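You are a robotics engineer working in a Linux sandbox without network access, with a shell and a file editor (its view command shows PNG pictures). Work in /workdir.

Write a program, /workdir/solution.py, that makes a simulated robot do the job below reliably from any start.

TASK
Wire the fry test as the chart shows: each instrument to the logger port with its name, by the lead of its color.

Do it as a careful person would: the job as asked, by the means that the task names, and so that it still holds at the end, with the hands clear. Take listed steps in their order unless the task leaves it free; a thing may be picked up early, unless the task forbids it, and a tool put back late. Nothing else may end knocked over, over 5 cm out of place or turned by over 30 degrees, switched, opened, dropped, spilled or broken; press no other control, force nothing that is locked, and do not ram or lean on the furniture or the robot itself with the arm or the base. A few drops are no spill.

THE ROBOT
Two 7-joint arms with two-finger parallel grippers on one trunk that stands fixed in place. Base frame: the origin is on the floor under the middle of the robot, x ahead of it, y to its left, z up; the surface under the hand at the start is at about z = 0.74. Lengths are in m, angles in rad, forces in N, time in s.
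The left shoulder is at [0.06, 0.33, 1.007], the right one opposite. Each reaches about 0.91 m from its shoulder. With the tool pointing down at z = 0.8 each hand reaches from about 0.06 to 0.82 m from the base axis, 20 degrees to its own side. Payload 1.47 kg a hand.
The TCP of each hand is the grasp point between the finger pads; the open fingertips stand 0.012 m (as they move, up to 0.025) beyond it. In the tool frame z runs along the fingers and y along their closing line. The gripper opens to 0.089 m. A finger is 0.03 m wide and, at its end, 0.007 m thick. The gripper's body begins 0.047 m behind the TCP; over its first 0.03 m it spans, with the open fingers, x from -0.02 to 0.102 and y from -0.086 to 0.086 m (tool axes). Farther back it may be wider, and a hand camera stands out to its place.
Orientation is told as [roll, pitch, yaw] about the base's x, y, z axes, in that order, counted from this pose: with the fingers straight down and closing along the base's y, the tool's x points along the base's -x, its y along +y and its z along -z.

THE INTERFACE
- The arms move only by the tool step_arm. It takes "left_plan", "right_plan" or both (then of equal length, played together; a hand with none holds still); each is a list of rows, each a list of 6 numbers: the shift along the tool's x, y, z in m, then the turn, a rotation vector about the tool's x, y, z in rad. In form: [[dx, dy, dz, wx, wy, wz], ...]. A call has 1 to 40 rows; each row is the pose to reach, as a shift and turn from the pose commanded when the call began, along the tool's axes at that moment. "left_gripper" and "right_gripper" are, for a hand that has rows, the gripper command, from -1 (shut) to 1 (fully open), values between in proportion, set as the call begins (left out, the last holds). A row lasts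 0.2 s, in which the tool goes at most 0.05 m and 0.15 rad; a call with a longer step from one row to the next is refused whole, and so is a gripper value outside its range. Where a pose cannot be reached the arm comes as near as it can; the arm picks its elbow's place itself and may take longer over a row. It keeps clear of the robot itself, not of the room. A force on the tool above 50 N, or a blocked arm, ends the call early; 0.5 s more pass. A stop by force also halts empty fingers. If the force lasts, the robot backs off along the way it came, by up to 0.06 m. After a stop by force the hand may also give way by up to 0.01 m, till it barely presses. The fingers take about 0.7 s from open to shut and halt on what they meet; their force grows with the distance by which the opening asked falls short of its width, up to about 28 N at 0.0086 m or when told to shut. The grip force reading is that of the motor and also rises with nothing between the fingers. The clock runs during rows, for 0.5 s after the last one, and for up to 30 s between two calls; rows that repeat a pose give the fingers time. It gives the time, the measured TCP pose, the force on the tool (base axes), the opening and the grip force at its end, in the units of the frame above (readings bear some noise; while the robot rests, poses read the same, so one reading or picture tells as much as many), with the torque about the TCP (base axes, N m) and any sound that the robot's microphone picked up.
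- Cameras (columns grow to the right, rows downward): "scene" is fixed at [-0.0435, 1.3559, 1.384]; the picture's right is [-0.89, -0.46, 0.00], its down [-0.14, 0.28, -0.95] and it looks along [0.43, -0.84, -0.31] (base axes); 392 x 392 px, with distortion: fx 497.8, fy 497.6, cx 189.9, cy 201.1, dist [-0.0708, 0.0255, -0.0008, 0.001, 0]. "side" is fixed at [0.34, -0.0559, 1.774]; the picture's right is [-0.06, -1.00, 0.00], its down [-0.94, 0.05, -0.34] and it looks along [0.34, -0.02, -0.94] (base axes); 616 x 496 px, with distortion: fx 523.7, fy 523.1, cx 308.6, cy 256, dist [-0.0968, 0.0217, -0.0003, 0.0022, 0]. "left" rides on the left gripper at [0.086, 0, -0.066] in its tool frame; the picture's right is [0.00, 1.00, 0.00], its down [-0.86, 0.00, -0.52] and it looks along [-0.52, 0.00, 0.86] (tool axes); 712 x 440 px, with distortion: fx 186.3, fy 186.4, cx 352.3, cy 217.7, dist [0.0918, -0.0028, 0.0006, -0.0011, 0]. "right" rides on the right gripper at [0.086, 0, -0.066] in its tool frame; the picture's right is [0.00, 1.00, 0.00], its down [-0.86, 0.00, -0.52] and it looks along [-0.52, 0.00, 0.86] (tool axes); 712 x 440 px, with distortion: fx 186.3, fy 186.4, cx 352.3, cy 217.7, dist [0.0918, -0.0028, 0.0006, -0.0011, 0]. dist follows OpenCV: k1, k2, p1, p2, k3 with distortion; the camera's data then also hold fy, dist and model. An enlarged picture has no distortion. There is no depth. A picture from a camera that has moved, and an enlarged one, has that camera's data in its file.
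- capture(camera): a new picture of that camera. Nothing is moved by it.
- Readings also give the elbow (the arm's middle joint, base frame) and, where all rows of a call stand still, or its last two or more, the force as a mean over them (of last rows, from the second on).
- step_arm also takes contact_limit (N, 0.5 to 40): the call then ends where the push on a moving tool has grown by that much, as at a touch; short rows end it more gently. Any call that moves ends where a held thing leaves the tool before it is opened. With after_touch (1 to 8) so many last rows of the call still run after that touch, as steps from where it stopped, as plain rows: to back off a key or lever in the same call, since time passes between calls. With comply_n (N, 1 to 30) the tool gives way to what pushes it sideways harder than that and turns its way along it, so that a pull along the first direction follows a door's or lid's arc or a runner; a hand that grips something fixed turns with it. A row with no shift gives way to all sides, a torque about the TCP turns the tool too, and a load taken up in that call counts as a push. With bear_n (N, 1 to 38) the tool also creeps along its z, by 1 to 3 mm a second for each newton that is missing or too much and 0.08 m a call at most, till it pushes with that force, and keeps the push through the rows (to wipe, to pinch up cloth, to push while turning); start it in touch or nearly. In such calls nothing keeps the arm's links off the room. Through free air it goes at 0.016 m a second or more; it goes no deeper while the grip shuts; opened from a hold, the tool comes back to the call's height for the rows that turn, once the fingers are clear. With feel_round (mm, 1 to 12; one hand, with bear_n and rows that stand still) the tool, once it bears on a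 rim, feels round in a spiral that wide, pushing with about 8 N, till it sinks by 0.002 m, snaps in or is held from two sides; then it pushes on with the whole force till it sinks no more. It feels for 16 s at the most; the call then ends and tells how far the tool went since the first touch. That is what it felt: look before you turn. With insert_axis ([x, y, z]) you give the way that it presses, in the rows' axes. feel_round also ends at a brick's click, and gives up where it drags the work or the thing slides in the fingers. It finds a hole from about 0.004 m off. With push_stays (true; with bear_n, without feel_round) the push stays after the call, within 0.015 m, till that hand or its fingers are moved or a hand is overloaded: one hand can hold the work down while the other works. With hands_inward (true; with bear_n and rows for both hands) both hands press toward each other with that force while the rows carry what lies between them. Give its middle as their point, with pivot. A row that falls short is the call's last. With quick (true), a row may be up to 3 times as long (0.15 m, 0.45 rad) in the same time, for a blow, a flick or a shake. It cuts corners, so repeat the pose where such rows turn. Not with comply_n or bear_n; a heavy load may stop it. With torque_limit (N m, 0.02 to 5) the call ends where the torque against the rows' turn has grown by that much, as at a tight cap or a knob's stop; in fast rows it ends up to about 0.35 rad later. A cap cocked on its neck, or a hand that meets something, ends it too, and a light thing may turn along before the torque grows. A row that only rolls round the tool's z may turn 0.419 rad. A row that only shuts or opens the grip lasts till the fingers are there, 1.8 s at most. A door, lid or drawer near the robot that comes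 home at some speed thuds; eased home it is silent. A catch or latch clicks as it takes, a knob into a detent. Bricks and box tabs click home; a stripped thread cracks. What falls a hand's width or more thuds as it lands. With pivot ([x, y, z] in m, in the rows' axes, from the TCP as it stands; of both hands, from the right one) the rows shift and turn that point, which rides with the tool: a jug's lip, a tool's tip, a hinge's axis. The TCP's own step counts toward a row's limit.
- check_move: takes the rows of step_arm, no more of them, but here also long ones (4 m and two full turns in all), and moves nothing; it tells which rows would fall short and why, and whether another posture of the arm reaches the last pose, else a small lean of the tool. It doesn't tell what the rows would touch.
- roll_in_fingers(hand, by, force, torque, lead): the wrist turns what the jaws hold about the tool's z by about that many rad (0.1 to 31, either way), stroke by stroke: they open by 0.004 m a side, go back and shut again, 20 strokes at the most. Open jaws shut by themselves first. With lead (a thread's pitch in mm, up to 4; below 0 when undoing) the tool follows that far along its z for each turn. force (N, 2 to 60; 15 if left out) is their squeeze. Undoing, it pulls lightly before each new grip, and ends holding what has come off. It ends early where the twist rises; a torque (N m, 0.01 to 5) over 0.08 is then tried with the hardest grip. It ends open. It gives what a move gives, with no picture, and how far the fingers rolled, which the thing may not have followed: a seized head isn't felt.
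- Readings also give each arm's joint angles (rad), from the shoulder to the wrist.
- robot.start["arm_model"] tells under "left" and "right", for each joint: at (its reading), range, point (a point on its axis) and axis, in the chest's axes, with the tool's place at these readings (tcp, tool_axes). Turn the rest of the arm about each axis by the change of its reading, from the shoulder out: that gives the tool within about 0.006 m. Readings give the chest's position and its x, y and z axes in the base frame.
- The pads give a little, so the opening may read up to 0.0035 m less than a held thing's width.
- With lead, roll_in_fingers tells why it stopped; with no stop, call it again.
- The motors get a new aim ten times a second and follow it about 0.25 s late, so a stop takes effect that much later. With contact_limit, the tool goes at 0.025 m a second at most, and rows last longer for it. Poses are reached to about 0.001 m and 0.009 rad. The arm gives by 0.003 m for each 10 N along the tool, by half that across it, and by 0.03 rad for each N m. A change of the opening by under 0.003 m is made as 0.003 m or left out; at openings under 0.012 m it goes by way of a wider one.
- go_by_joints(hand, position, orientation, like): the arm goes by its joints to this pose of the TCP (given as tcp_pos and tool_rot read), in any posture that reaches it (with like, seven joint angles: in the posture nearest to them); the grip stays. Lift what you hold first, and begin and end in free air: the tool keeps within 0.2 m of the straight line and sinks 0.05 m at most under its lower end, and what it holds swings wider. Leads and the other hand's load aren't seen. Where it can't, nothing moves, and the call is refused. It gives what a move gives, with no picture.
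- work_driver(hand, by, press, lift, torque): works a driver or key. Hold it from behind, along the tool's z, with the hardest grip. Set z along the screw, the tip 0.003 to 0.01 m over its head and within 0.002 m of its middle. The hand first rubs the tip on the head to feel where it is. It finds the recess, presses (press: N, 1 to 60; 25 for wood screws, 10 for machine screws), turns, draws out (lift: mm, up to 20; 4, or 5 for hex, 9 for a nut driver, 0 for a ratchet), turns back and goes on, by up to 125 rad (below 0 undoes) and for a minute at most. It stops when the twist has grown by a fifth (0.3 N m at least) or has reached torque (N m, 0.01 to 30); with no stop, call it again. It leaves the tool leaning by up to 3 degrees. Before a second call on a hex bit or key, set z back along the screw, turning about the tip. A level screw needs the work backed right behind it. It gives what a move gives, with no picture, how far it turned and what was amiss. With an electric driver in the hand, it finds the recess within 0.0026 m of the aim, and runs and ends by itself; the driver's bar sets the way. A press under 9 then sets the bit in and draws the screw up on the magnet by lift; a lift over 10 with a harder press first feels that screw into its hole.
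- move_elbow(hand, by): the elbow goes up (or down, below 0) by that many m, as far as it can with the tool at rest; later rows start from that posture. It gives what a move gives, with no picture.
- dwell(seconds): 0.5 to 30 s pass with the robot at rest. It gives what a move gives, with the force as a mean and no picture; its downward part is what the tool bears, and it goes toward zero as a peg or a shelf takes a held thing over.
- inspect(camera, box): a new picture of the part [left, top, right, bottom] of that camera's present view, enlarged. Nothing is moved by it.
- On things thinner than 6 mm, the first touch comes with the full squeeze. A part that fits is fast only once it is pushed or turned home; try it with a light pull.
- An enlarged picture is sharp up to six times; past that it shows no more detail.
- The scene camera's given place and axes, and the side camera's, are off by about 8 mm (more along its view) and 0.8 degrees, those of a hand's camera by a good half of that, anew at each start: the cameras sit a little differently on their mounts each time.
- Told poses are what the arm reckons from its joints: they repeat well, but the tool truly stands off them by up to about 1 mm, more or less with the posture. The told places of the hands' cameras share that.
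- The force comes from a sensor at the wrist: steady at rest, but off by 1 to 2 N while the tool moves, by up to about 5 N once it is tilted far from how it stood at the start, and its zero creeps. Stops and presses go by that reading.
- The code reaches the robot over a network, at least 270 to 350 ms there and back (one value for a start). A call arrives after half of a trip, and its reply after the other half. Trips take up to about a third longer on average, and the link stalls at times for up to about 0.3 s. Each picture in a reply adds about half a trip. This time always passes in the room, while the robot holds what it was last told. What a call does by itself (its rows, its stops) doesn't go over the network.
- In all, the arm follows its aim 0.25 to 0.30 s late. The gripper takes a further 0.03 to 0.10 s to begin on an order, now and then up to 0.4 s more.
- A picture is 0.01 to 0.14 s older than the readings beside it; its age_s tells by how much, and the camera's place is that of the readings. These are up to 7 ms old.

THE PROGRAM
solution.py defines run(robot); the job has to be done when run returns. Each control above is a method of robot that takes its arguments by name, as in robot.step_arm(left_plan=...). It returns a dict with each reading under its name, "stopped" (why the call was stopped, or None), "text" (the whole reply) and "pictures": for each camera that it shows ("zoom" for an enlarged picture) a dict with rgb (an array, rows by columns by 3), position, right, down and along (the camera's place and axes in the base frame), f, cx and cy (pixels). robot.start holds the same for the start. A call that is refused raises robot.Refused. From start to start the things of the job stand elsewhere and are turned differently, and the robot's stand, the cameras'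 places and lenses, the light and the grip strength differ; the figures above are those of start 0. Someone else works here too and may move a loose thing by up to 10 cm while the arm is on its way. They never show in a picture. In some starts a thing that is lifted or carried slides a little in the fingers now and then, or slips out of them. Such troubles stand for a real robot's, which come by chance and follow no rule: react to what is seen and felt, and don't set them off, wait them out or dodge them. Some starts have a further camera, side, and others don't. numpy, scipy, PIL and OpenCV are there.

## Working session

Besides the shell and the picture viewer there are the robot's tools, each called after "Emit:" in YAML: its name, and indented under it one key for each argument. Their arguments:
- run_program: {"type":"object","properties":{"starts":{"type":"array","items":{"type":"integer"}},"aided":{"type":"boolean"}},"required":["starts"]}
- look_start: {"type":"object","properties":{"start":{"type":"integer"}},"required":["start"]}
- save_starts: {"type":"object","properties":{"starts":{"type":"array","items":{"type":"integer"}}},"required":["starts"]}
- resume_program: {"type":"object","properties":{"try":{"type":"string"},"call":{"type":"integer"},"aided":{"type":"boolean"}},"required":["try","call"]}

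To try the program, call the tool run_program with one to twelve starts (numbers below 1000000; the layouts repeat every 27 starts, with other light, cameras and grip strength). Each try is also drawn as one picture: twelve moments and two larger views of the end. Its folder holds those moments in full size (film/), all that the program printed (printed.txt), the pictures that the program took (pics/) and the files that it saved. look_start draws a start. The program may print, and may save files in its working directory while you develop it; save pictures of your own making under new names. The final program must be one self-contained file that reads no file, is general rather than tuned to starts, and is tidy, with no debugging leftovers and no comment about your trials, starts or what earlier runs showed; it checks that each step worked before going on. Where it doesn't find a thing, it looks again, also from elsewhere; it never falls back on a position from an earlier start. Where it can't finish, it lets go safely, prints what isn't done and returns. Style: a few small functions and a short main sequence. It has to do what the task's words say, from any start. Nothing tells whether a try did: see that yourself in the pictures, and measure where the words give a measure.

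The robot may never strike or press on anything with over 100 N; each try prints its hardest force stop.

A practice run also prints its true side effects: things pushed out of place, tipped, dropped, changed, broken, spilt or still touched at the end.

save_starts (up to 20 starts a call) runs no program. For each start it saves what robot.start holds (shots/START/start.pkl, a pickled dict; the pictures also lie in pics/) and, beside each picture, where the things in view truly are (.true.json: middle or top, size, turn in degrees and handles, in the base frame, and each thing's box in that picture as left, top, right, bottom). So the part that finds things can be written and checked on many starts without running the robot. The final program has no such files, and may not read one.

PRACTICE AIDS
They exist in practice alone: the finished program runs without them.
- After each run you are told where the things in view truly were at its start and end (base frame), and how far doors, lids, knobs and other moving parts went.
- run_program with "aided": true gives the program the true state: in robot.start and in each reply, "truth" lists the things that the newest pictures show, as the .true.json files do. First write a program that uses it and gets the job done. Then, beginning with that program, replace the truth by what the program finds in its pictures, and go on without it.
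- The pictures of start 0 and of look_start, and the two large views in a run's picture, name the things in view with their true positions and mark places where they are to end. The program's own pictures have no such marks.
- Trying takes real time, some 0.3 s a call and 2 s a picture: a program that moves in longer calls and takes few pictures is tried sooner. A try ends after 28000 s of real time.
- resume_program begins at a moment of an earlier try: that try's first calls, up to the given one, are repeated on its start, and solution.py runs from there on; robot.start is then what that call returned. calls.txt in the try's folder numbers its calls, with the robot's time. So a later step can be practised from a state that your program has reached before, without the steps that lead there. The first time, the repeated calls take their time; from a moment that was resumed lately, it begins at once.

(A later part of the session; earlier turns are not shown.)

```bash
cd /workdir; for s in 8 9 10; do echo "== $s"; grep -E '^--|Error' runs/009_start$s/log.txt | cut -c4-130 | sed 's/  */ /g; s/\[ /[/g; s/ \]/]/g; s/ None//' | awk '/^push/{printf "%s ", substr($0,5); next} {print}'; done
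```

```text
== 8
DO white [0.5926 0.0581 0.7462] left
look [0.1 0.2 0.6 1. -1.1 -0.2] 0.94
look [0.2 0.1 -0.9 0.4 1.1 0.1] 0.97
down [-0.8 0.4 -0. 0. -0.1 -0.1]
look [-0. -0. 0.1 -0.3 -0.2 -0.] 0.98
in hand [0.3 0.1 -0.1 -0.6 -0.2 -0.2] 1.0
hole [0. 0. 0.]
OFF white 0 0 [0, 0, 0] [-3.1 0.5 -0.2] [0.9 -0.6 0.2] [-10.1 2.8 3.3]
OFF white 1 0 [0, 0, 0] [-3. 0.5 -0.] [2. 0.1 0.1] [-6.6 1.6 2.1]
OFF white -1 0 [0, 0, 0] [-3.6 -0.8 -0.2] [0.8 -0.7 0.3] [-10.1 2.8 2.9]
OFF white 2 0 [0, 0, 0] [-3.1 1.6 0.1] [2. 0.7 -0.] [-6.8 0.8 1.]
OFF white -2 0 [0, 0, 0] [-2.5 -1.8 -0.] [0.3 -2.5 -1.2] [-10.5 2.1 1.6]
OFF white 3 0 [0, 0, 0] [-3.6 2.9 -0.3] [0.2 2.5 -0.7] [-9.2 2.2 1.6]
OFF white 0 1 [0, 0, 0] [-2.7 -0.1 1.1] [1.8 -0.4 0.4] [-7.1 0.6 0.1]
OFF white 0 -1 [0, 0, 0] [-2.9 -0.2 -1.] [1.7 -0.3 -1.] [-6.6 1.8 2.7]
OFF white 0 2 [0, 0, 0] [-3.3 -0.2 1.7] [1.7 -0.4 0.5] [-6.6 1.2 0.]
OFF white 0 -2 [0, 0, 0] [-2.9 -0.6 -2.1] [1.4 -0.4 -1.1] [-10.5 3.2 4.4]
OFF white 0 3 [0, 0, 0] [-3.8 -0.3 2.8] [0.3 -0.7 2.4] [-9.6 2.3 1.5]
OFF white 0 -3 [0, 0, 0] [-2.9 -0.3 -3.5] [0.3 -1.4 -4.3] [-9.7 2. 1.9]
OFF white 0 0 [3, 0, 0] [-2.7 0. 0.4] [2. -0.2 -0.6] [-7.9 2.8 1.1]
OFF white 0 0 [6, 0, 0] [-2.8 -0.4 0.4] [2. -0.3 -0.6] [-7.5 2.2 2.4]
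OFF white 0 0 [-10, 0, 0] [-3.2 -0.1 0.1] [1.8 -0.4 -0.4] [-6.4 1.6 2.]
OFF white 0 0 [0, 4, 0] [-3.1 -0.6 0.1] [1.7 -0.4 -0.5] [-6. 1.2 -0.1]
OFF white 0 0 [0, -4, 0] [-3.2 -0.1 0.2] [1.7 -0.4 -0.5] [-6.8 1.9 2.5]
OFF white 0 0 [0, 0, 4] [-3.7 0. -0.] [1.5 -0.1 -0.7] [-6.8 2. 2.4]
OFF white 0 0 [0, 0, -8] [-3.3 -0.2 -0.1] [2.2 -0.2 -0.5] [-5.9 1.5 1.2]
entered white [1.1 -0.6 -0.5] [-9.2 2.9 3.2]
 [2.8 -0. -0.3] [-11.4 3.4 2.8]  [4.2 -0. -0.4] [-13.8 3.1 3.3]  [4.9 -0.1 -0.3] [-18. 3.9 3.3]  [4.9 -0.2 -0.3] [-23.1 4.7 4.8]  [6.5 0. -0.3] [-26.6 4.4 5.1]  [7.5 0. -0.1] [-30.5 4.7 4.6]  [7.6 -0.1 -0.1] [-35.7 5.8 5.3]  [8.5 -0.1 -0.9] [-38. 4.1 3.6]  [9.9 0.1 -0.9] [-39.4 4. 2.6] snap DO yellow [0.6385 0.1668 0.7458] left
look [0.8 0.7 -0.8 3.7 -0.5 0.4] 0.98
look [-0.8 -0. 1.7 -0.1 -1.3 -0.1] 1.0
down [-0. -0.2 0.2 -0. -0.1 -0.]
look [-0.3 0.1 0.3 0.4 0.8 -0.] 1.0
in hand [0.3 -0. -0. 1.4 -0.4 0.1] 0.79
hole [0. 0.1594 0.1504]
OFF yellow 0 0 [0, 0, 0] [-2.5 0.5 -0.3] [4.1 0. 0.3] [-2.9 0. 1.2]
OFF yellow 1 0 [0, 0, 0] [-3.5 1.4 0.2] [4. 0.2 0.3] [-1.6 -1.8 -0.2]
OFF yellow -1 0 [0, 0, 0] [-3.4 -1.3 -0.3] [4. -0.4 0.1] [-2.5 1.6 1.]
OFF yellow 2 0 [0, 0, 0] [-3.7 1.8 0.3] [3.7 0.1 0.3] [-2.2 -2. 0.2]
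OFF yellow -2 0 [0, 0, 0] [-2.7 -1.6 -0.4] [1. -1.9 -0.4] [-10.3 2.6 3.6]
OFF yellow 3 0 [0, 0, 0] [-3. 3. -0.] [0.8 2.6 -0.7] [-9.8 1.4 2.4]
OFF yellow 0 1 [0, 0, 0] [-2.9 0.3 1.] [3.7 -0. 0.6] [-2.6 -0.1 -1.7]
OFF yellow 0 -1 [0, 0, 0] [-2.9 0.1 -0.9] [1.6 0.3 -0.6] [-7.5 1.2 3.]
OFF yellow 0 2 [0, 0, 0] [-2.7 -0.2 2.1] [3.5 -0. 0.5] [-2.9 0.1 -2.5]
OFF yellow 0 -2 [0, 0, 0] [-3. 0.4 -1.9] [0.9 0.1 -2.] [-11.1 1.9 4.1]
OFF yellow 0 3 [0, 0, 0] [-2.7 -0.3 3.] [3.5 -0.2 0.8] [-2.6 -0.3 -3.3]
OFF yellow 0 -3 [0, 0, 0] [-3.3 -0.4 -3.1] [1.1 -0.4 -4.2] [-9.5 1.6 2.8]
entered yellow [4.3 0. 0.4] [-2.7 0. 0.6]
 [6.8 -0.3 0.5] [-4.5 0.1 1.6]  [8.6 0. 0.6] [-6.2 1. 2.4]  [9.6 -0.3 0.6] [-10.5 1.9 3.8]  [10.5 -0.1 0.5] [-13.7 1.7 3.7]  [13.7 -0.2 0.6] [-13.6 1. 1.9] snap DO blue [0.6595 -0.3528 0.7458] right
look [0.7 0.7 -0.1 0.5 -1.2 0.1] 1.0
look [-0.5 -0.1 1.4 -0. 0.1 0.1] 1.0
down [-0.1 0.6 0.5 -0. 0.2 -0.]
look [0.2 -0. -0. -0.3 -1.2 -0.3] 1.0
in hand [0.3 0.3 -0.3 0.2 0.4 -0.1] 0.91
hole [0. -0.1092 0.2046]
entered blue [-2. 3.5 0.5] [-12.1 -2.7 3.4]
 [-1.6 4.9 0.6] [-17.5 -2.5 3.6]  [0.9 5.8 2.6] [-18.4 -1.8 4.5]  [0.8 5.8 2.6] [-23.9 -3.7 4.9]  [0.9 5.9 2.7] [-29.6 -5.4 6.3]  [1.1 6. 2.2] [-34.6 -5.7 4.9]  [1.7 6.1 2.2] [-38.4 -6.6 4.8]  [4.1 6.2 2.4] [-38.4 -4.4 4.2]  [6.9 6.3 3.4] [-37.4 -3.4 3.]  [10.2 6.3 5.] [-37. -2.3 4.7]  [11.3 6.3 5.9] [-39.6 -2.2 5.1]  [11.4 6.3 5.9] [-48.3 -6.3 5.8] == 9
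DO white [0.5791 -0.0482 0.7471] right
look [0.1 0.9 -0.1 -0.5 -0.3 0.8] 0.87
look [0.3 0. -1.4 -0.1 0.9 -0.] 0.94
down [-0.8 -0.2 -0.7 0.3 0. 0.2]
look [-0. -0. 0.2 0. -0.4 -0.] 0.96
in hand [0.2 -0.8 1. -0. -2. 0.] 0.83
hole [0. -0.0056 0.2848]
OFF white 0 0 [0, 0, 0] [-3. 0.1 -0.1] [2.3 0.8 0.5] [-6.1 -1.8 2.2]
OFF white 1 0 [0, 0, 0] [-3. 0.6 0.] [1.1 0.9 0.7] [-7.8 -3.1 3.2]
OFF white -1 0 [0, 0, 0] [-2.8 -1.6 -0.1] [2.6 -0.5 0.4] [-5.4 -1.3 1.7]
OFF white 2 0 [0, 0, 0] [-2.4 1.8 0.6] [0.8 1.4 0.4] [-9.7 -5. 2.7]
OFF white -2 0 [0, 0, 0] [-3.5 -1.9 -0.] [2.3 -0.3 0.5] [-4.4 -0.9 2.1]
OFF white 3 0 [0, 0, 0] [-3.1 3. -0.4] [0.5 4.2 -0.6] [-7. -1.7 1.6]
OFF white 0 1 [0, 0, 0] [-3.5 -0.2 1.] [2. 0.7 0.4] [-6.1 -2.3 1.3]
OFF white 0 -1 [0, 0, 0] [-3.1 0. -0.5] [2.2 0.6 -0.5] [-6.3 -2.1 3.]
OFF white 0 2 [0, 0, 0] [-3. 0. 2.2] [2.4 0.6 0.8] [-4. -0.4 -0.4]
OFF white 0 -2 [0, 0, 0] [-2.6 0.1 -1.5] [0.9 1.1 -2.6] [-5.2 -0.4 1.]
OFF white 0 3 [0, 0, 0] [-2.6 0.2 3.4] [2.6 0.7 2.1] [-5. -2.2 0.2]
OFF white 0 -3 [0, 0, 0] [-3.2 -0.1 -3.6] [1.3 1.2 -4.1] [-6.2 -1.6 1.7]
OFF white 0 0 [3, 0, 0] [-3.6 0.2 0.2] [2.2 0.6 1.] [-5. -1.4 2.7]
OFF white 0 0 [6, 0, 0] [-2.9 -0.3 -0.1] [1.5 0.7 0.8] [-7.6 -2.7 3.4]
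OFF white 0 0 [-10, 0, 0] [-3.1 0.3 0.6] [2.2 0.8 0.9] [-5.2 -0.7 3.3]
OFF white 0 0 [0, 4, 0] [-3.3 0.2 -0.3] [1.8 0.9 0.5] [-5.4 -0.3 3.3]
OFF white 0 0 [0, -4, 0] [-2.7 0.4 -0.2] [1.5 0.9 0.7] [-7.3 -2.4 3.9]
OFF white 0 0 [0, 0, 4] [-2.8 0.3 -0.2] [2.2 0.8 0.5] [-5.4 -1.2 3.1]
OFF white 0 0 [0, 0, -8] [-3.1 -0.2 0.6] [2.2 0.3 0.5] [-7.3 -2.6 3.7]
entered white [2.3 0.4 0.6] [-4.5 -1. 3.1]
 [3.3 0.3 0.8] [-8.7 -2.4 2.9]  [3.5 0.3 1.] [-15.1 -4.3 4.3]  [5.2 0.4 0.7] [-17.6 -4.8 3.7]  [5.9 0.3 0.8] [-22.2 -5.3 3.7]  [9.7 0.1 0.6] [-19.1 -3.6 1.5] snap DO yellow [0.617 0.0713 0.7462] left
look [0.2 0.4 -0.1 -0.7 -1.3 0.7] 1.0
look [-0.1 0. 0.4 0. -0.4 -0.1] 1.0
down [-0.4 -0.3 0. 0.1 -0.3 -0.1]
look [-0.1 -0. 0.2 -0.3 -0.1 0.] 1.0
in hand [0.4 -0.7 -0.1 -1.1 -0.1 -0.1] 1.0
hole [0. -0.1573 -0.2609]
OFF yellow 0 0 [0, 0, 0] [-2.6 0. -0.1] [4.7 0.1 0.] [-2.7 1.5 1.6]
OFF yellow 1 0 [0, 0, 0] [-3.3 1.1 -0.7] [4. 0.3 0.2] [-2.1 -0.4 0.9]
OFF yellow -1 0 [0, 0, 0] [-2.8 -0.9 -0.5] [3.9 0.1 0.1] [-2.6 2.3 1.5]
OFF yellow 2 0 [0, 0, 0] [-3.5 2. -0.1] [4. 0.5 0.3] [-1. -2.1 -0.2]
OFF yellow -2 0 [0, 0, 0] [-3.5 -1.5 0.2] [1.6 -1. -0.3] [-8.6 3.6 3.2]
OFF yellow 3 0 [0, 0, 0] [-2.9 2.4 0.1] [3.9 0.3 -0.1] [-1.6 -1.9 0.2]
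OFF yellow 0 1 [0, 0, 0] [-3. 0.4 1.2] [3.8 0.2 0.1] [-1.5 -0.7 -1.8]
OFF yellow 0 -1 [0, 0, 0] [-3.1 0.2 -1.1] [4.3 -0.1 -0.1] [-3. 1.3 2.7]
OFF yellow 0 2 [0, 0, 0] [-3.2 0.1 1.9] [3.7 0.1 0.5] [-1.9 0.5 -2.3]
OFF yellow 0 -2 [0, 0, 0] [-3. -0.2 -2.5] [0.6 -0.6 -3.2] [-7.9 2.1 1.6]
OFF yellow 0 3 [0, 0, 0] [-2.8 0.3 3.1] [3.4 0.1 0.2] [-1.6 -0.1 -3.]
OFF yellow 0 -3 [0, 0, 0] [-3.2 0.2 -3.2] [0.7 -1.4 -3.9] [-7.2 0.8 2.]
entered yellow [4.4 -0.2 0.2] [-1.7 0.6 0.9]
 [6.2 0.3 0.4] [-3.6 1.4 1.6]  [8.7 0.1 0.4] [-5.9 2. 2.1]  [9.5 0.1 0.3] [-9. 1.9 2.1]  [10.7 -0.1 0.2] [-12.8 3.2 2.7]  [12.7 0.1 0.3] [-16. 3.2 3.5]  [13.6 0.1 0.6] [-18.1 2.9 3.2] snap DO blue [0.6758 -0.0059 0.7472] right
look [0.8 1. -0.8 -0.9 -0.8 -0.3] 1.0
look [0.1 -0. -0.4 -0.1 0.1 -0.] 1.0
down [-3.8 0.9 -14. 0.3 -0.4 0.1]
look [0. 0. -0. -0.1 -0.1 0.1] 0.67
SETBACK the fingers haven't got the plug 0.0
== 10
DO white [0.6487 -0.0458 0.7478] right
look [0.2 0.7 -0.3 -0.5 -0.4 0.5] 0.89
look [0.5 0.1 -1.3 0.3 -0.3 0.] 0.94
down [-0. -0.2 0.6 0.1 0. 0.1]
look [-0.1 -0. 0.2 -0.4 -0.3 -0.] 0.96
in hand [-0.1 -0.7 0.5 0. -1.1 0.1] 1.0
hole [0. 0.0031 0.0015]
OFF white 0 0 [0, 0, 0] [-3.1 -0.1 -0.2] [2.3 0.5 0.7] [-6.9 -3.1 3.4]
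OFF white 1 0 [0, 0, 0] [-2.9 1. -0.3] [1.1 1.3 0.7] [-10.4 -4. 3.8]
OFF white -1 0 [0, 0, 0] [-3.1 -0.6 0.5] [2.2 -0.3 0.6] [-4.9 -1.3 1.3]
OFF white 2 0 [0, 0, 0] [-2.8 1.9 -0.1] [0.4 3.4 -0.7] [-10.1 -2.5 2.3]
OFF white -2 0 [0, 0, 0] [-3.2 -1.7 -0.6] [2.4 -0.4 -0.2] [-5.3 -0.6 1.]
OFF white 3 0 [0, 0, 0] [-2.8 2.9 -0.2] [0.4 4.6 -0.5] [-9.2 -2.7 1.9]
OFF white 0 1 [0, 0, 0] [-3.1 0.2 0.9] [2.5 0.7 0.3] [-5.6 -2.1 -0.2]
OFF white 0 -1 [0, 0, 0] [-3.3 0. -1.] [2.6 0.1 0.] [-4.8 -1.1 2.5]
OFF white 0 2 [0, 0, 0] [-2.7 -0.2 2.] [2.7 0.5 1.6] [-5.2 -1.7 1.5]
OFF white 0 -2 [0, 0, 0] [-2.9 -0.2 -2.] [0.6 1.3 -3.1] [-8.1 -2. 2.]
OFF white 0 3 [0, 0, 0] [-2.8 0.1 3.3] [2.3 0.6 2.5] [-4.2 -1.4 -0.3]
OFF white 0 -3 [0, 0, 0] [-2.8 0.2 -3.4] [0.7 1.5 -3.9] [-7.7 -1.9 0.5]
OFF white 0 0 [3, 0, 0] [-2.7 -0.6 -0.] [2.8 0.2 0.8] [-5.2 -1.4 1.9]
OFF white 0 0 [6, 0, 0] [-3. -0. 0.5] [2.2 0.5 0.5] [-6. -2.5 1.7]
OFF white 0 0 [-10, 0, 0] [-3.1 0.2 -0.3] [2.2 0.9 0.] [-6.5 -2. 2.3]
OFF white 0 0 [0, 4, 0] [-2.9 -0.2 -0.] [2.6 0.6 0.2] [-5.7 -1.8 1.8]
OFF white 0 0 [0, -4, 0] [-3.1 0.1 0.] [2.7 0.5 0.3] [-5.3 -1.2 1.2]
OFF white 0 0 [0, 0, 4] [-3. 0.4 0.1] [2.2 0.6 0.2] [-5.7 -2.1 1.8]
OFF white 0 0 [0, 0, -8] [-3.3 -0. 0.6] [2.1 0.4 0.2] [-6.9 -2. 1.8]
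entered white [2.4 0.5 0.3] [-5.7 -1.9 1.4]
 [3.4 0.2 0.3] [-12.5 -4.4 3.]  [4.8 0.1 0.5] [-14.2 -3.8 3.1]  [8.4 0.2 0.4] [-11.4 -2. 0.8] snap DO yellow [0.584 0.0539 0.7471] left
look [0.3 0.5 -0. -0.4 -1. 0.7] 1.0
look [-0.3 -0.1 0.8 -0.7 -0.7 -0.] 1.0
down [0.2 0.1 -0.2 -0.1 0. 0.]
look [0.1 0.1 -0.1 0.9 -0.6 -0.] 1.0
in hand [0.4 1. 0.6 0.1 -0.1 -0.] 1.0
hole [0. -0.0129 0.4493]
OFF yellow 0 0 [0, 0, 0] [-2.7 -0. 0.4] [4.1 -0.1 0.2] [-2.2 1.2 1.3]
OFF yellow 1 0 [0, 0, 0] [-3.4 1.4 -0.1] [3.8 0.3 0.2] [-1.8 -1.1 0.7]
OFF yellow -1 0 [0, 0, 0] [-2.5 -0.8 -0.] [4.6 -0. 0.2] [-3.3 1.8 2.1]
OFF yellow 2 0 [0, 0, 0] [-3.1 1.9 0.1] [4.1 0.3 0.1] [-2.4 -1. 1.]
OFF yellow -2 0 [0, 0, 0] [-3.1 -2.4 0.3] [1.4 -2.3 -0.7] [-8. 2.5 2.3]
OFF yellow 3 0 [0, 0, 0] [-3.1 2.7 -0.1] [3.6 0.1 0.2] [-1.8 -1.8 0.4]
OFF yellow 0 1 [0, 0, 0] [-2.9 0.1 0.8] [4.2 0.1 0.1] [-2.2 1.1 0.2]
OFF yellow 0 -1 [0, 0, 0] [-2.9 0.7 -0.7] [2.6 0.3 -0.4] [-5.4 1.2 2.4]
OFF yellow 0 2 [0, 0, 0] [-3.3 -0.4 2.1] [4. -0. 0.3] [-2.5 0.3 -2.6]
OFF yellow 0 -2 [0, 0, 0] [-2.7 -0. -2.2] [1.3 -0.4 -2.8] [-8.2 2.1 1.8]
OFF yellow 0 3 [0, 0, 0] [-3.1 -0.6 2.8] [3.6 -0. 0.5] [-2.4 -0.2 -2.8]
OFF yellow 0 -3 [0, 0, 0] [-2.8 -0.2 -2.9] [1.1 -0.6 -4.] [-7.3 1.6 1.4]
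entered yellow [4. 0.1 0.4] [-1.5 0.7 0.8]
 [5.6 -0.1 0.5] [-7.1 2.8 3.9]  [8.6 -0.1 0.3] [-5. 1.6 1.6]  [9.7 0.2 0.5] [-9.3 2.3 3.1]  [10.7 0.3 0.7] [-13.2 2.7 2.8]  [13.1 0. 0.7] [-13.5 1.8 2.9]  [14.9 0.2 0.5] [-15.2 2.1 2.4] snap DO blue [0.6229 0.0011 0.7467] right
look [0.3 0.3 0.5 -1.2 -1.1 -0.6] 0.89
look [0.3 0.1 -1. -0. -0.3 0.] 1.0
down [0.3 0.4 0.4 0. 0.1 -0.]
look [-0.1 -0.1 0.3 -0.2 -0.3 -0.] 0.99
in hand [-0. -0.3 0.5 0. -1. 0.] 1.0
hole [0. 0.2352 0.117]
entered blue [3. 0.7 0.4] [-5.9 -1.6 2.]
 [4.2 0.3 0.5] [-10.1 -3.2 3.1]  [5.1 0.1 0.6] [-13. -3.4 3.8]  [6.2 0.1 0.8] [-16.9 -3.1 2.9]  [9.8 0.2 0.5] [-14.6 -1.9 0.9] snap 
```

```bash
cd /workdir && ls && wc -l src/* && cat build.sh mkvis.sh lg.sh && cat src/a_head.py src/b_view.py src/c_sockets.py
```

```text
__pycache__
ba0.py
build.sh
col.py
kin.py
lg.sh
lib0.py
meas.py
mkvis.sh
mos.py
picks.py
pics
rec.py
runs
shots
show.py
solution.py
src
start0
t_det.py
t_dim.py
t_fit.py
t_sock.py
v
vis.py
   73 src/a_head.py
   59 src/b_view.py
  107 src/c_sockets.py
   86 src/d_arm.py
  141 src/e_plugs.py
   48 src/f_look.py
   93 src/g_hand.py
   28 src/h_insert.py
   33 src/t_job.py
   38 src/z_debug.py
  706 total
#!/bin/bash
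# usage: build.sh part...   (concatenates src parts into solution.py)
cd /workdir; for p in "$@"; do cat src/$p*.py; done > solution.py; python3 -m py_compile solution.py
cd /workdir; cat src/[a-h]_*.py > vis.py
#!/bin/bash
# lg.sh run start pattern after [nth]
awk -v pat="$3" -v n="$4" -v k="${5:-1}" '$0 ~ pat {c++; if (c==k) left=n} left>0 {print; left--}' /workdir/runs/$1_start$2/log.txt | sed 's/  */ /g; s/_plan//; s/step_arm //' | cut -c1-${W:-260}
"""Wire the fry test: both plugs of each lead go into the two sockets of its colour."""
from dataclasses import dataclass, replace
from itertools import islice, product

import cv2
import numpy as np
from scipy import ndimage
from scipy.optimize import least_squares
from scipy.spatial.transform import Rotation

COLOURS = ("yellow", "red", "green", "white", "blue")
WOOD_RGB = np.array([130.0, 105.0, 82.0])   # the table top under neutral light
TABLE_HEIGHT = 0.74                         # roughly; the sockets tell it better
AHEAD, LEFT, UP = np.eye(3)

# Plugs and sockets (m). A plug's axes are: along its pin, to its side, up.
BODY_LENGTH, BODY_EDGE, CONE_LENGTH, CORD_RADIUS = 0.030, 0.002, 0.010, 0.002
PATCH_SIZE, SOCKET_HEIGHT = (0.026, 0.022), 0.0358


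@dataclass(frozen=True)
class Shape:
    width: float
    height: float
    pin: float
    hole: tuple


ROUND, FLAT = Shape(0.013, 0.013, 0.014, (0.005, 0.005)), Shape(0.018, 0.011, 0.009, (0.0135, 0.006))
SHAPES = dict(zip(COLOURS, (ROUND, ROUND, ROUND, FLAT, FLAT)))


# ------------------------------------------------------------------ geometry

def turned(roll=0.0, pitch=0.0, yaw=0.0):
    return Rotation.from_euler("xyz", [roll, pitch, yaw]).as_matrix()


def wrapped(angle):
    return (angle + np.pi) % (2 * np.pi) - np.pi


@dataclass
class Pose:
    pos: np.ndarray
    rot: np.ndarray

    def __matmul__(self, other):
        return Pose(self.at(other.pos), self.rot @ other.rot)

    def at(self, points):
        """Points given in this pose's axes, in the outer frame."""
        return self.pos + np.asarray(points) @ self.rot.T

    def inverse(self):
        return Pose(-self.pos @ self.rot, self.rot.T)

    def shifted(self, by):
        return Pose(self.pos + by, self.rot)

    def nudged(self, step):
        """This pose after a shift and a turn (six numbers) along its own axes."""
        return self @ Pose(np.asarray(step[:3]), Rotation.from_rotvec(step[3:]).as_matrix())

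    def step_to(self, other):
        step = self.inverse() @ other
        return np.r_[step.pos, Rotation.from_matrix(step.rot).as_rotvec()]

    @property
    def yaw(self):
        return np.arctan2(self.rot[1, 0], self.rot[0, 0])


# ------------------------------------------------------------------ pictures

def told_camera(picture):
    axes = np.array([picture["right"], picture["down"], picture["along"]]).T
    return Pose(np.array(picture["position"]), Rotation.from_matrix(axes).as_matrix())


class View:
    """An enlarged (so undistorted) picture of a hand's camera, its colours balanced."""

    def __init__(self, picture, arm):
        self.arm = arm
        self.told = told_camera(picture)
        self.f = picture["f"]
        self.centre = np.array([picture["cx"], picture["cy"]])
        self.rgb = cv2.GaussianBlur(picture["rgb"].astype(np.float32), (0, 0), 0.7) * arm.balance
        self.camera = self.told.nudged(arm.mount_error)

    def project(self, points, camera=None):
        seen = (camera or self.camera).inverse().at(points)
        return seen[..., :2] / seen[..., 2:] * self.f + self.centre

    def on_plane(self, pixels, point, normal):
        flat = (np.atleast_2d(pixels) - self.centre) / self.f
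        rays = np.c_[flat, np.ones(len(flat))] @ self.camera.rot.T
        return self.camera.pos + rays * ((point - self.camera.pos) @ normal / (rays @ normal))[:, None]

    def scale(self, point):
        """Pixels to the metre at that point."""
        return self.f / self.camera.inverse().at(point)[2]

    def shows(self, pixels):
        return np.all((pixels > 2) & (pixels < np.array(self.rgb.shape[1::-1]) - 3), axis=-1)

    def sample(self, pixels):
        pixels = pixels.astype(np.float32)
        return cv2.remap(self.rgb, pixels[..., 0], pixels[..., 1], cv2.INTER_LINEAR, borderMode=cv2.BORDER_REPLICATE)


def colour_balance(pictures):
    """Gains that give the table top, which fills most of these pictures, its known hue."""
    wood = np.median(np.concatenate([p["rgb"].reshape(-1, 3) for p in pictures]), axis=0)
    gains = WOOD_RGB / wood
    return (gains / gains.mean()).astype(np.float32)


def colour_masks(rgb, white_level):
    hue, sat, val = cv2.split(cv2.cvtColor(rgb, cv2.COLOR_RGB2HSV))
    lit = val > 0.25 * white_level
    return {
        "yellow": lit & (hue > 37) & (hue < 66) & (sat > 0.55),
        "red": lit & ((hue < 12) | (hue > 335)) & (sat > 0.45),
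        "green": lit & (hue > 90) & (hue < 185) & (sat > 0.28),
        "blue": lit & (hue > 200) & (hue < 250) & (sat > 0.40),
        "white": (val > white_level) & (sat < 0.15),
        "wood": lit & (hue > 12) & (hue < 45) & (sat > 0.2) & (sat < 0.55),
    }


# ------------------------------------------------------------------ sockets

@dataclass
class Socket:
    colour: str
    pose: Pose              # at the hole's mouth, x pointing in
    filled: bool = False


def centroid(contour):
    moments = cv2.moments(contour)
    return np.array([moments["m10"], moments["m01"]]) / moments["m00"]


def pierced_patches(view, colour):
    """The contours of each patch of that colour that has a hole in it, and of the hole."""
    mask = colour_masks(view.rgb, 0.9 * np.median(view.rgb.max(axis=2)))[colour]
    contours, tree = cv2.findContours(mask.astype(np.uint8), cv2.RETR_CCOMP, cv2.CHAIN_APPROX_NONE)
    return [(contours[link[3]], hole) for hole, link in zip(contours, tree[0] if contours else ())
            if link[3] >= 0 and cv2.contourArea(hole) >= 8]


def find_holes(view):
    """(colour, pixel, rough place) of each socket in the view."""
    for colour in COLOURS:
        for patch, hole in pierced_patches(view, colour):
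            pixel = centroid(hole)
            place = view.on_plane(pixel, UP * (TABLE_HEIGHT + SOCKET_HEIGHT), UP)[0]
            border = view.on_plane(patch[:, 0], place, AHEAD)[:, 1:]
            low, high = border.min(axis=0), border.max(axis=0)
            share = cv2.contourArea(hole) / cv2.contourArea(patch)
            solid = cv2.contourArea(patch) > 0.92 * cv2.contourArea(cv2.convexHull(patch))
            if (solid and 0.02 < share < 0.35 and np.all(abs((high - low) / PATCH_SIZE - 1) < 0.25)
                    and np.linalg.norm((low + high) / 2 - place[1:]) < 0.002):
                yield colour, pixel, place


def sight_hole(view, socket):
    """Where a socket's hole is as this view has it; where it was known to be if it doesn't show."""
    known = socket.pose.pos
    for _, hole in pierced_patches(view, socket.colour):
        border = view.on_plane(hole[:, 0], known, AHEAD)
        place = view.on_plane(centroid(hole), known, AHEAD)[0]
        whole = abs(np.ptp(border, axis=0)[1:] - SHAPES[socket.colour].hole).max() < 0.002
        if whole and np.linalg.norm(place - known) < 0.003:
            return Pose(place, socket.pose.rot)
    return socket.pose


def group_holes(views):
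    """The sightings (view, pixel, place) of each socket, the two best seen of each colour."""
    groups = {colour: [] for colour in COLOURS}
    for view in views:
        for colour, pixel, place in find_holes(view):
            same = [g for g in groups[colour] if np.linalg.norm(g[0][2] - place) < 0.04]
            if same:
                same[0].append((view, pixel, place))
            else:
                groups[colour].append([(view, pixel, place)])
    return [(colour, group) for colour in COLOURS
            for group in sorted(groups[colour], key=len)[-2:] if len(group) > 1]


def adjust(groups, arms):
    """Solve for the sockets' places together with how each camera sits on its hand."""
    def misfit(unknowns):
        errors, places = unknowns[:12].reshape(2, 6), unknowns[12:].reshape(-1, 3)
        misses = [errors.ravel() / np.tile([0.004] * 3 + [0.007] * 3, 2)]
        for (_, group), place in zip(groups, places):
            for view, pixel, _ in group:
                camera = view.told.nudged(errors[arms.index(view.arm)])
                misses.append((view.project(place, camera) - pixel) / 0.7)
        return np.concatenate(misses)

    guess = np.r_[np.zeros(12), np.ravel([group[0][2] for _, group in groups])]
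    best = least_squares(misfit, guess, loss="soft_l1", x_scale=0.001).x
    for arm, error in zip(arms, best[:12].reshape(2, 6)):
        arm.mount_error = error
    return best[12:].reshape(-1, 3)


class Bench:
    """The row of instruments on the table, as their sockets tell it."""

    def __init__(self, sockets):
        self.sockets = sockets
        x, y, z = np.array([socket.pose.pos for socket in sockets]).T
        self.front, self.top = np.median(x), np.median(z) - SOCKET_HEIGHT
        self.left, self.right = y.max() + 0.03, y.min() - 0.135

    def hides(self, places, eye):
        """Which of these places the eye can't see for the instruments and the plugs in them."""
        ways = places - eye
        y = eye[1] + ways[..., 1] * (self.front - eye[0]) / np.maximum(ways[..., 0], 1e-6)
        hidden = ((places[..., 0] > self.front - 0.002) & (np.maximum(y, places[..., 1]) > self.right)
                  & (np.minimum(y, places[..., 1]) < self.left))
        passing = eye + ways * (self.top + SOCKET_HEIGHT - eye[2]) / ways[..., 2:]
        for socket in self.sockets:
            if socket.filled:
                hidden |= (passing[..., 0] > self.front - 0.045) & (abs(passing[..., 1] - socket.pose.pos[1]) < 0.014)
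        return hidden

    def touches(self, points):
        x, y, z = points.T
        return bool(np.any((x > self.front - 0.002) & (y > self.right) & (y < self.left) & (z < self.top + 0.085)))
```

```bash
cd /workdir && cat src/d_arm.py src/e_plugs.py src/f_look.py
```

```text
# ------------------------------------------------------------------ arms

FINGERS_DOWN = np.diag([-1.0, 1.0, -1.0])
HAND_CAMERA = Pose(np.array([0.0866, 0.0, -0.0667]), Rotation.from_euler("YZ", [-0.543, np.pi / 2]).as_matrix())
WIDE_OPEN = 0.089
POSTURE = [0.5, 0.2, -0.2, 1.8, 0.0, 1.2, -2.75]    # elbow up, wrist free to turn outward


def tool_pose(pos, roll=0.0, pitch=0.0, yaw=0.0):
    return Pose(np.array(pos, float), turned(roll, pitch, yaw) @ FINGERS_DOWN)


class Arm:
    def __init__(self, robot, name, side):
        self.robot, self.name, self.side = robot, name, side
        self.lookout = tool_pose([0.56, 0.22 * side, 0.97])
        self.aside = tool_pose([0.50, 0.45 * side, 0.99])
        self.mount_error, self.balance = np.zeros(6), np.ones(3, np.float32)
        self.lens = robot.start["pictures"][name]
        self.heed(robot.start)

    def heed(self, reply, aim=None):
        """Take in a reply. `aim` is the commanded pose, which the next rows count from."""
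        self.reply = reply
        self.pose = tool_pose(reply[f"{self.name}_tcp_pos"], *reply[f"{self.name}_tool_rot"])
        self.gap = reply[f"{self.name}_finger_gap"]
        self.force = np.array(reply[f"{self.name}_contact_force"])
        self.heard = str(reply.get("heard"))
        self.aim = aim or self.pose
        if np.linalg.norm(self.force) < 2.5:    # unloaded, the hand stands where it is commanded
            self.aim = self.aim.nudged(self.aim.step_to(self.pose) / 2)

    def rows(self, goals, pace=0.04):
        """Rows that lead in straight lines through the given poses."""
        rows, start = [], self.aim
        for goal in goals:
            step = start.step_to(goal)
            count = int(max(np.linalg.norm(step[:3]) / pace, np.linalg.norm(step[3:]) / 0.13)) + 1
            rows += [self.aim.step_to(start.nudged(step * k / count)).tolist() for k in range(1, count + 1)]
            start = goal
        return rows

    def move(self, *goals, gap=None, pace=0.04, hold=0, **options):
        """Go through the poses; tells whether the hand got there."""
        rows = self.rows(goals, pace)
        options[f"{self.name}_plan"] = rows + rows[-1:] * hold
        if gap is not None:
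            options[f"{self.name}_gripper"] = 2 * gap / WIDE_OPEN - 1
        reply = self.robot.step_arm(**options)
        arrived = not reply["stopped"] and not any("out of reach" in key for key in reply)
        self.heed(reply, goals[-1] if arrived and "bear_n" not in options else None)
        return arrived

    def settle_at(self, goal, **options):
        """Go to a pose, and again as long as the readings say that the hand is off it."""
        for _ in range(4):
            if not self.move(goal, hold=2, **options):
                return False
            if np.linalg.norm(self.pose.pos - goal.pos) < 0.0007:
                break
        return True

    def set_gap(self, gap):
        self.move(self.aim, gap=gap, hold=2)

    def reaches(self, *goals):
        rows = [self.aim.step_to(goal).tolist() for goal in goals]
        return not any("fall short" in key for key in self.robot.check_move(**{f"{self.name}_plan": rows}))

    def go_to_lookout(self):
        self.heed(self.robot.go_by_joints(hand=self.name, position=self.lookout.pos.tolist(),
                                          orientation=[0, 0, 0], like=POSTURE))

    def picture(self, box):
        return self.robot.inspect(camera=self.name, box=[float(b) for b in box])["pictures"]["zoom"]

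    def look_at(self, point, zoom):
        x, y, z = (self.pose @ HAND_CAMERA).nudged(self.mount_error).inverse().at(point)
        flat = np.array([x, y]) / z
        middle = [self.lens["cx"], self.lens["cy"]] + self.lens["f"] * flat * (1 + 0.09 * flat @ flat)
        size = np.array(self.lens["rgb"].shape[1::-1])
        half = size / zoom / 2
        middle = np.clip(middle, half, size - half)
        return View(self.picture(np.r_[middle - half, middle + half]), self)


# ------------------------------------------------------------------ plugs

# Mixes of red, green and blue in which a lead is bright, and the table and the fingers are dark.
CONTRAST = dict(zip(COLOURS, np.float32([[0.1, 0.9, -1.2], [1.0, -1.1, 0], [-0.7, 1.1, -0.3],
                                         [-0.3, 0, 1.0], [-0.6, 0, 1.0]])))
CELL = 0.002


@dataclass
class Plug:
    colour: str
    pose: Pose              # at the middle of the body's front face
    match: float = 0.0      # the share of its outline that the pictures bear out
    held: bool = False

    @property
    def middle(self):
        return self.pose.at([-BODY_LENGTH / 2, 0, 0])


def body_points(shape):
    """Points on the surface of a plug's body, a box with rounded edges."""
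    ways = np.array([way for way in product((-1.0, 0.0, 1.0), repeat=3) if any(way)])
    half = np.array([BODY_LENGTH, shape.width, shape.height]) / 2
    corners = np.array(list(product((-1, 1), repeat=3))) * (half - BODY_EDGE) - [half[0], 0, 0]
    return (corners[:, None] + BODY_EDGE * ways / np.linalg.norm(ways, axis=1)[:, None]).reshape(-1, 3)


def outline(view, plug, count=60):
    """Points of the body that make its outline in the view, and the outward normals there."""
    points = body_points(SHAPES[plug.colour])
    pixels = view.project(plug.pose.at(points))
    ring = cv2.convexHull(pixels.astype(np.float32), returnPoints=False).ravel()
    ring = np.r_[ring, ring[0]]
    sides = np.diff(pixels[ring], axis=0)
    ends = np.r_[0, np.cumsum(np.linalg.norm(sides, axis=1))]
    places = (np.arange(count) + 0.5) / count * ends[-1]
    sides = sides[np.searchsorted(ends, places) - 1]
    normals = np.c_[sides[:, 1], -sides[:, 0]] / np.linalg.norm(sides, axis=1)[:, None]
    points = np.array([np.interp(places, ends, column) for column in points[ring].T]).T
    cord = view.project(plug.pose.at(np.outer(np.linspace(-0.030, -0.050, 12), [1, 0, 0])))
    from_cord = np.linalg.norm(view.project(plug.pose.at(points))[:, None] - cord, axis=2).min(axis=1)
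    bare = from_cord > 0.0045 * view.scale(plug.middle)
    if plug.held:           # the pads mirror the plug, which hides where its sides end
        bare &= (points[:, 0] < -0.027) | (normals[:, 1] > 0.9)
    return points[bare], normals[bare]


def find_edges(view, plug, reach):
    """For points of the outline: the pixel within reach (m) where the plug's colour ends, and how clearly."""
    points, normals = outline(view, plug)
    pixels, scale = view.project(plug.pose.at(points)), view.scale(plug.middle)
    half = max(reach * scale, 2.0) + 1
    offsets = np.arange(-half, half + 0.25, 0.5)
    lines = pixels[:, None] + normals[:, None] * offsets[:, None]
    along = normals[:, None, ::-1] * [-1, 1] * 0.0003 * scale
    profile = sum(view.sample(lines + k * along) for k in (-1, 0, 1)) @ CONTRAST[plug.colour] / 3
    drop = -ndimage.gaussian_filter1d(profile, 2.0, axis=1, order=1, mode="nearest")
    peak = np.argmax(drop * np.exp(-0.5 * (offsets / half) ** 2), axis=1)
    near = np.clip(drop, 1e-6, None) ** 2 * (abs(offsets - offsets[peak, None]) <= 1.5)
    found = pixels + normals * (near @ offsets / near.sum(axis=1).clip(1e-20))[:, None]
    level = np.median(view.sample(pixels[None] - normals * 0.002 * scale) @ CONTRAST[plug.colour])
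    clearness = np.clip(drop[np.arange(len(peak)), peak] / (0.04 * max(level, 20)), 0, 1)
    return points, normals / scale, found, clearness * view.shows(pixels)


def fit_plug(views, guess, spread, reach=0.004):
    """Move a plug's model till its outline lies on the pictures' edges.

    `spread` tells how far, as a shift and a turn about the middle, it is likely to be from the guess.
    """
    to_middle = np.array([BODY_LENGTH / 2, 0, 0, 0, 0, 0])
    step, plug = np.zeros(6), guess

    def posed(step):
        return guess.pose.nudged(step - to_middle).nudged(to_middle)

    def misses(step):
        pose = posed(step)
        return np.concatenate([np.sum((view.project(pose.at(points)) - found) * normals, axis=1)
                               for view, (points, normals, found, _) in zip(views, edges)])

    def misfit(step):
        miss = misses(step) / np.maximum(reach / 4, 0.0002)
        return np.r_[weights * miss / np.sqrt(1 + miss ** 2), step / spread]

    for reach in reach * np.array([1, 0.7, 0.5, 0.3, 0.2, 0.15]):
        edges = [find_edges(view, plug, reach) for view in views]
        weights = np.concatenate([clearness for *_, clearness in edges])
        step = least_squares(misfit, step, x_scale=spread, max_nfev=12).x
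        plug = replace(guess, pose=posed(step))
    close = abs(misses(step)) < max(0.0005, 1 / views[0].scale(plug.middle))
    plug.match = float(np.mean(close & (weights > 0.5)))
    return plug


class TableMap:
    """The table from above, at the height of a lying plug, pieced together from several views."""

    def __init__(self, views, bench):
        xs = bench.front + np.arange(-0.32, 0.14, CELL)
        ys = np.arange(bench.right - 0.25, bench.left + 0.35, CELL)
        self.places = np.stack(np.meshgrid(xs, ys, [bench.top + 0.006], indexing="ij"), axis=-1)[:, :, 0]
        self.views, self.source = views, np.full(self.places.shape[:2], -1)
        rgb, nearest = np.zeros(self.places.shape, np.float32), np.full(self.source.shape, np.inf)
        for index, view in enumerate(views):
            pixels = view.project(self.places)
            distance = np.linalg.norm(self.places - view.camera.pos, axis=2)
            better = view.shows(pixels) & (distance < nearest) & ~bench.hides(self.places, view.camera.pos)
            rgb[better], nearest[better], self.source[better] = view.sample(pixels)[better], distance[better], index
        wood = cv2.medianBlur(rgb.max(axis=2).clip(0, 255).astype(np.uint8), 41)
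        self.masks = colour_masks(rgb, np.maximum(wood, 0.6 * np.median(wood[self.source >= 0])))
        self.edge = xs[np.argmax(self.masks["wood"].sum(axis=1) > 0.5 * self.masks["wood"].sum(axis=1).max())]

    def plugs(self, colour, count):
        """Up to so many plugs of that colour that lie loose."""
        mask = (self.masks[colour] & (self.places[..., 0] > self.edge)).astype(np.float32)
        thick = ndimage.grey_opening(ndimage.grey_closing(mask, 3), 4)
        yaws = np.linspace(-np.pi, np.pi, 24, endpoint=False)
        scores = np.array([cv2.filter2D(thick, -1, body) + cv2.filter2D(mask, -1, cord)
                           for body, cord in (plug_template(SHAPES[colour], yaw) for yaw in yaws)])
        found = []
        while scores.max() > 0.45 and len(found) < count + 3:
            k, i, j = np.unravel_index(scores.argmax(), scores.shape)
            pose = Pose(self.places[i, j], turned(yaw=yaws[k])).nudged([BODY_LENGTH / 2, 0, 0, 0, 0, 0])
            plug = fit_plug([self.views[self.source[i, j]]], Plug(colour, pose), [0.01, 0.01, 0.001, 0.05, 0.05, 0.3])
            found.append((scores[k, i, j] + plug.match / 2, plug))
            scores[:, np.linalg.norm(self.places - self.places[i, j], axis=2) < 0.025] = 0
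        return [plug for score, plug in sorted(found, key=lambda pair: -pair[0])[:count] if score > 0.7]


def plug_template(shape, yaw):
    """Filters that answer to a plug's body with nothing round it, and to the cord at its back."""
    x, y = np.mgrid[-19:20, -19:20] * CELL
    along, across = x * np.cos(yaw) + y * np.sin(yaw), abs(y * np.cos(yaw) - x * np.sin(yaw))
    outside = np.maximum(abs(along) - BODY_LENGTH / 2, across - shape.width / 2)
    body, cord = outside < 0, (along < -0.020) & (along > -0.036) & (across < 0.003)
    around = (outside > 0.005) & (outside < 0.012) & ((along > 0) | (across > 0.008))
    return np.float32(0.8 * body / body.sum() - around / around.sum()), np.float32(0.2 * cord / cord.sum())


# ------------------------------------------------------------------ looking round

SURVEY_BOXES = ([100, 80, 380, 270], [330, 80, 610, 270])
# Views of the sockets: how far out along the row, then roll, pitch and yaw of the left hand.
SOCKET_VIEWS = ((0.9, 0, -0.45, 0), (0.75, 0, -0.1, 0), (0.75, -0.35, -0.3, 0),
                (0.55, 0.35, -0.3, 0), (0.35, 0, -0.3, 0.6), (0.1, 0, -0.45, 0))


def survey(arms, shift=(0, 0, 0)):
    """Pictures of the whole table from both hands."""
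    for arm in arms:
        arm.move(arm.lookout.shifted(np.multiply(shift, [1, arm.side, 1])), gap=WIDE_OPEN, hold=1)
    return [View(arm.picture(box), arm) for arm in arms for box in SURVEY_BOXES]


def view_sockets(arm, rough, distance):
    """Views of this arm's half of the row of sockets, from all sides."""
    end = arm.side * np.max(arm.side * rough[:, 1])
    for share, roll, pitch, yaw in SOCKET_VIEWS:
        target = np.median(rough, axis=0) * [1, 0, 1] + LEFT * share * end
        tool = tool_pose(target, roll * arm.side, pitch, yaw * arm.side)
        arm.move(tool.shifted(target - (tool @ HAND_CAMERA).at([0, 0, distance])), hold=1)
        yield arm.look_at(target, 2)
    arm.move(arm.lookout)


def find_bench(arms):
    """Find the sockets, and with them how the cameras sit and what they make of colours."""
    for arm in arms:
        arm.go_to_lookout()
    for arm in arms:
        arm.balance = colour_balance([arm.picture(box) for box in SURVEY_BOXES])
    views, groups = [], []
    for shift, distance in (((0, 0, 0), 0.19), ((0.05, 0.05, 0), 0.22), ((-0.04, 0.1, 0), 0.25)):
        views += survey(arms, shift)
        rough = np.array([place for view in views for _, _, place in find_holes(view)])
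        for arm, other in (arms, arms[::-1]) if len(rough) else ():
            other.move(other.aside)
            views += view_sockets(arm, rough, distance)
        groups = group_holes(views)
        if len(groups) == 2 * len(COLOURS):
            break
    if not groups:
        return None
    places = adjust(groups, arms)
    return Bench([Socket(colour, Pose(place, np.eye(3))) for (colour, _), place in zip(groups, places)])
```

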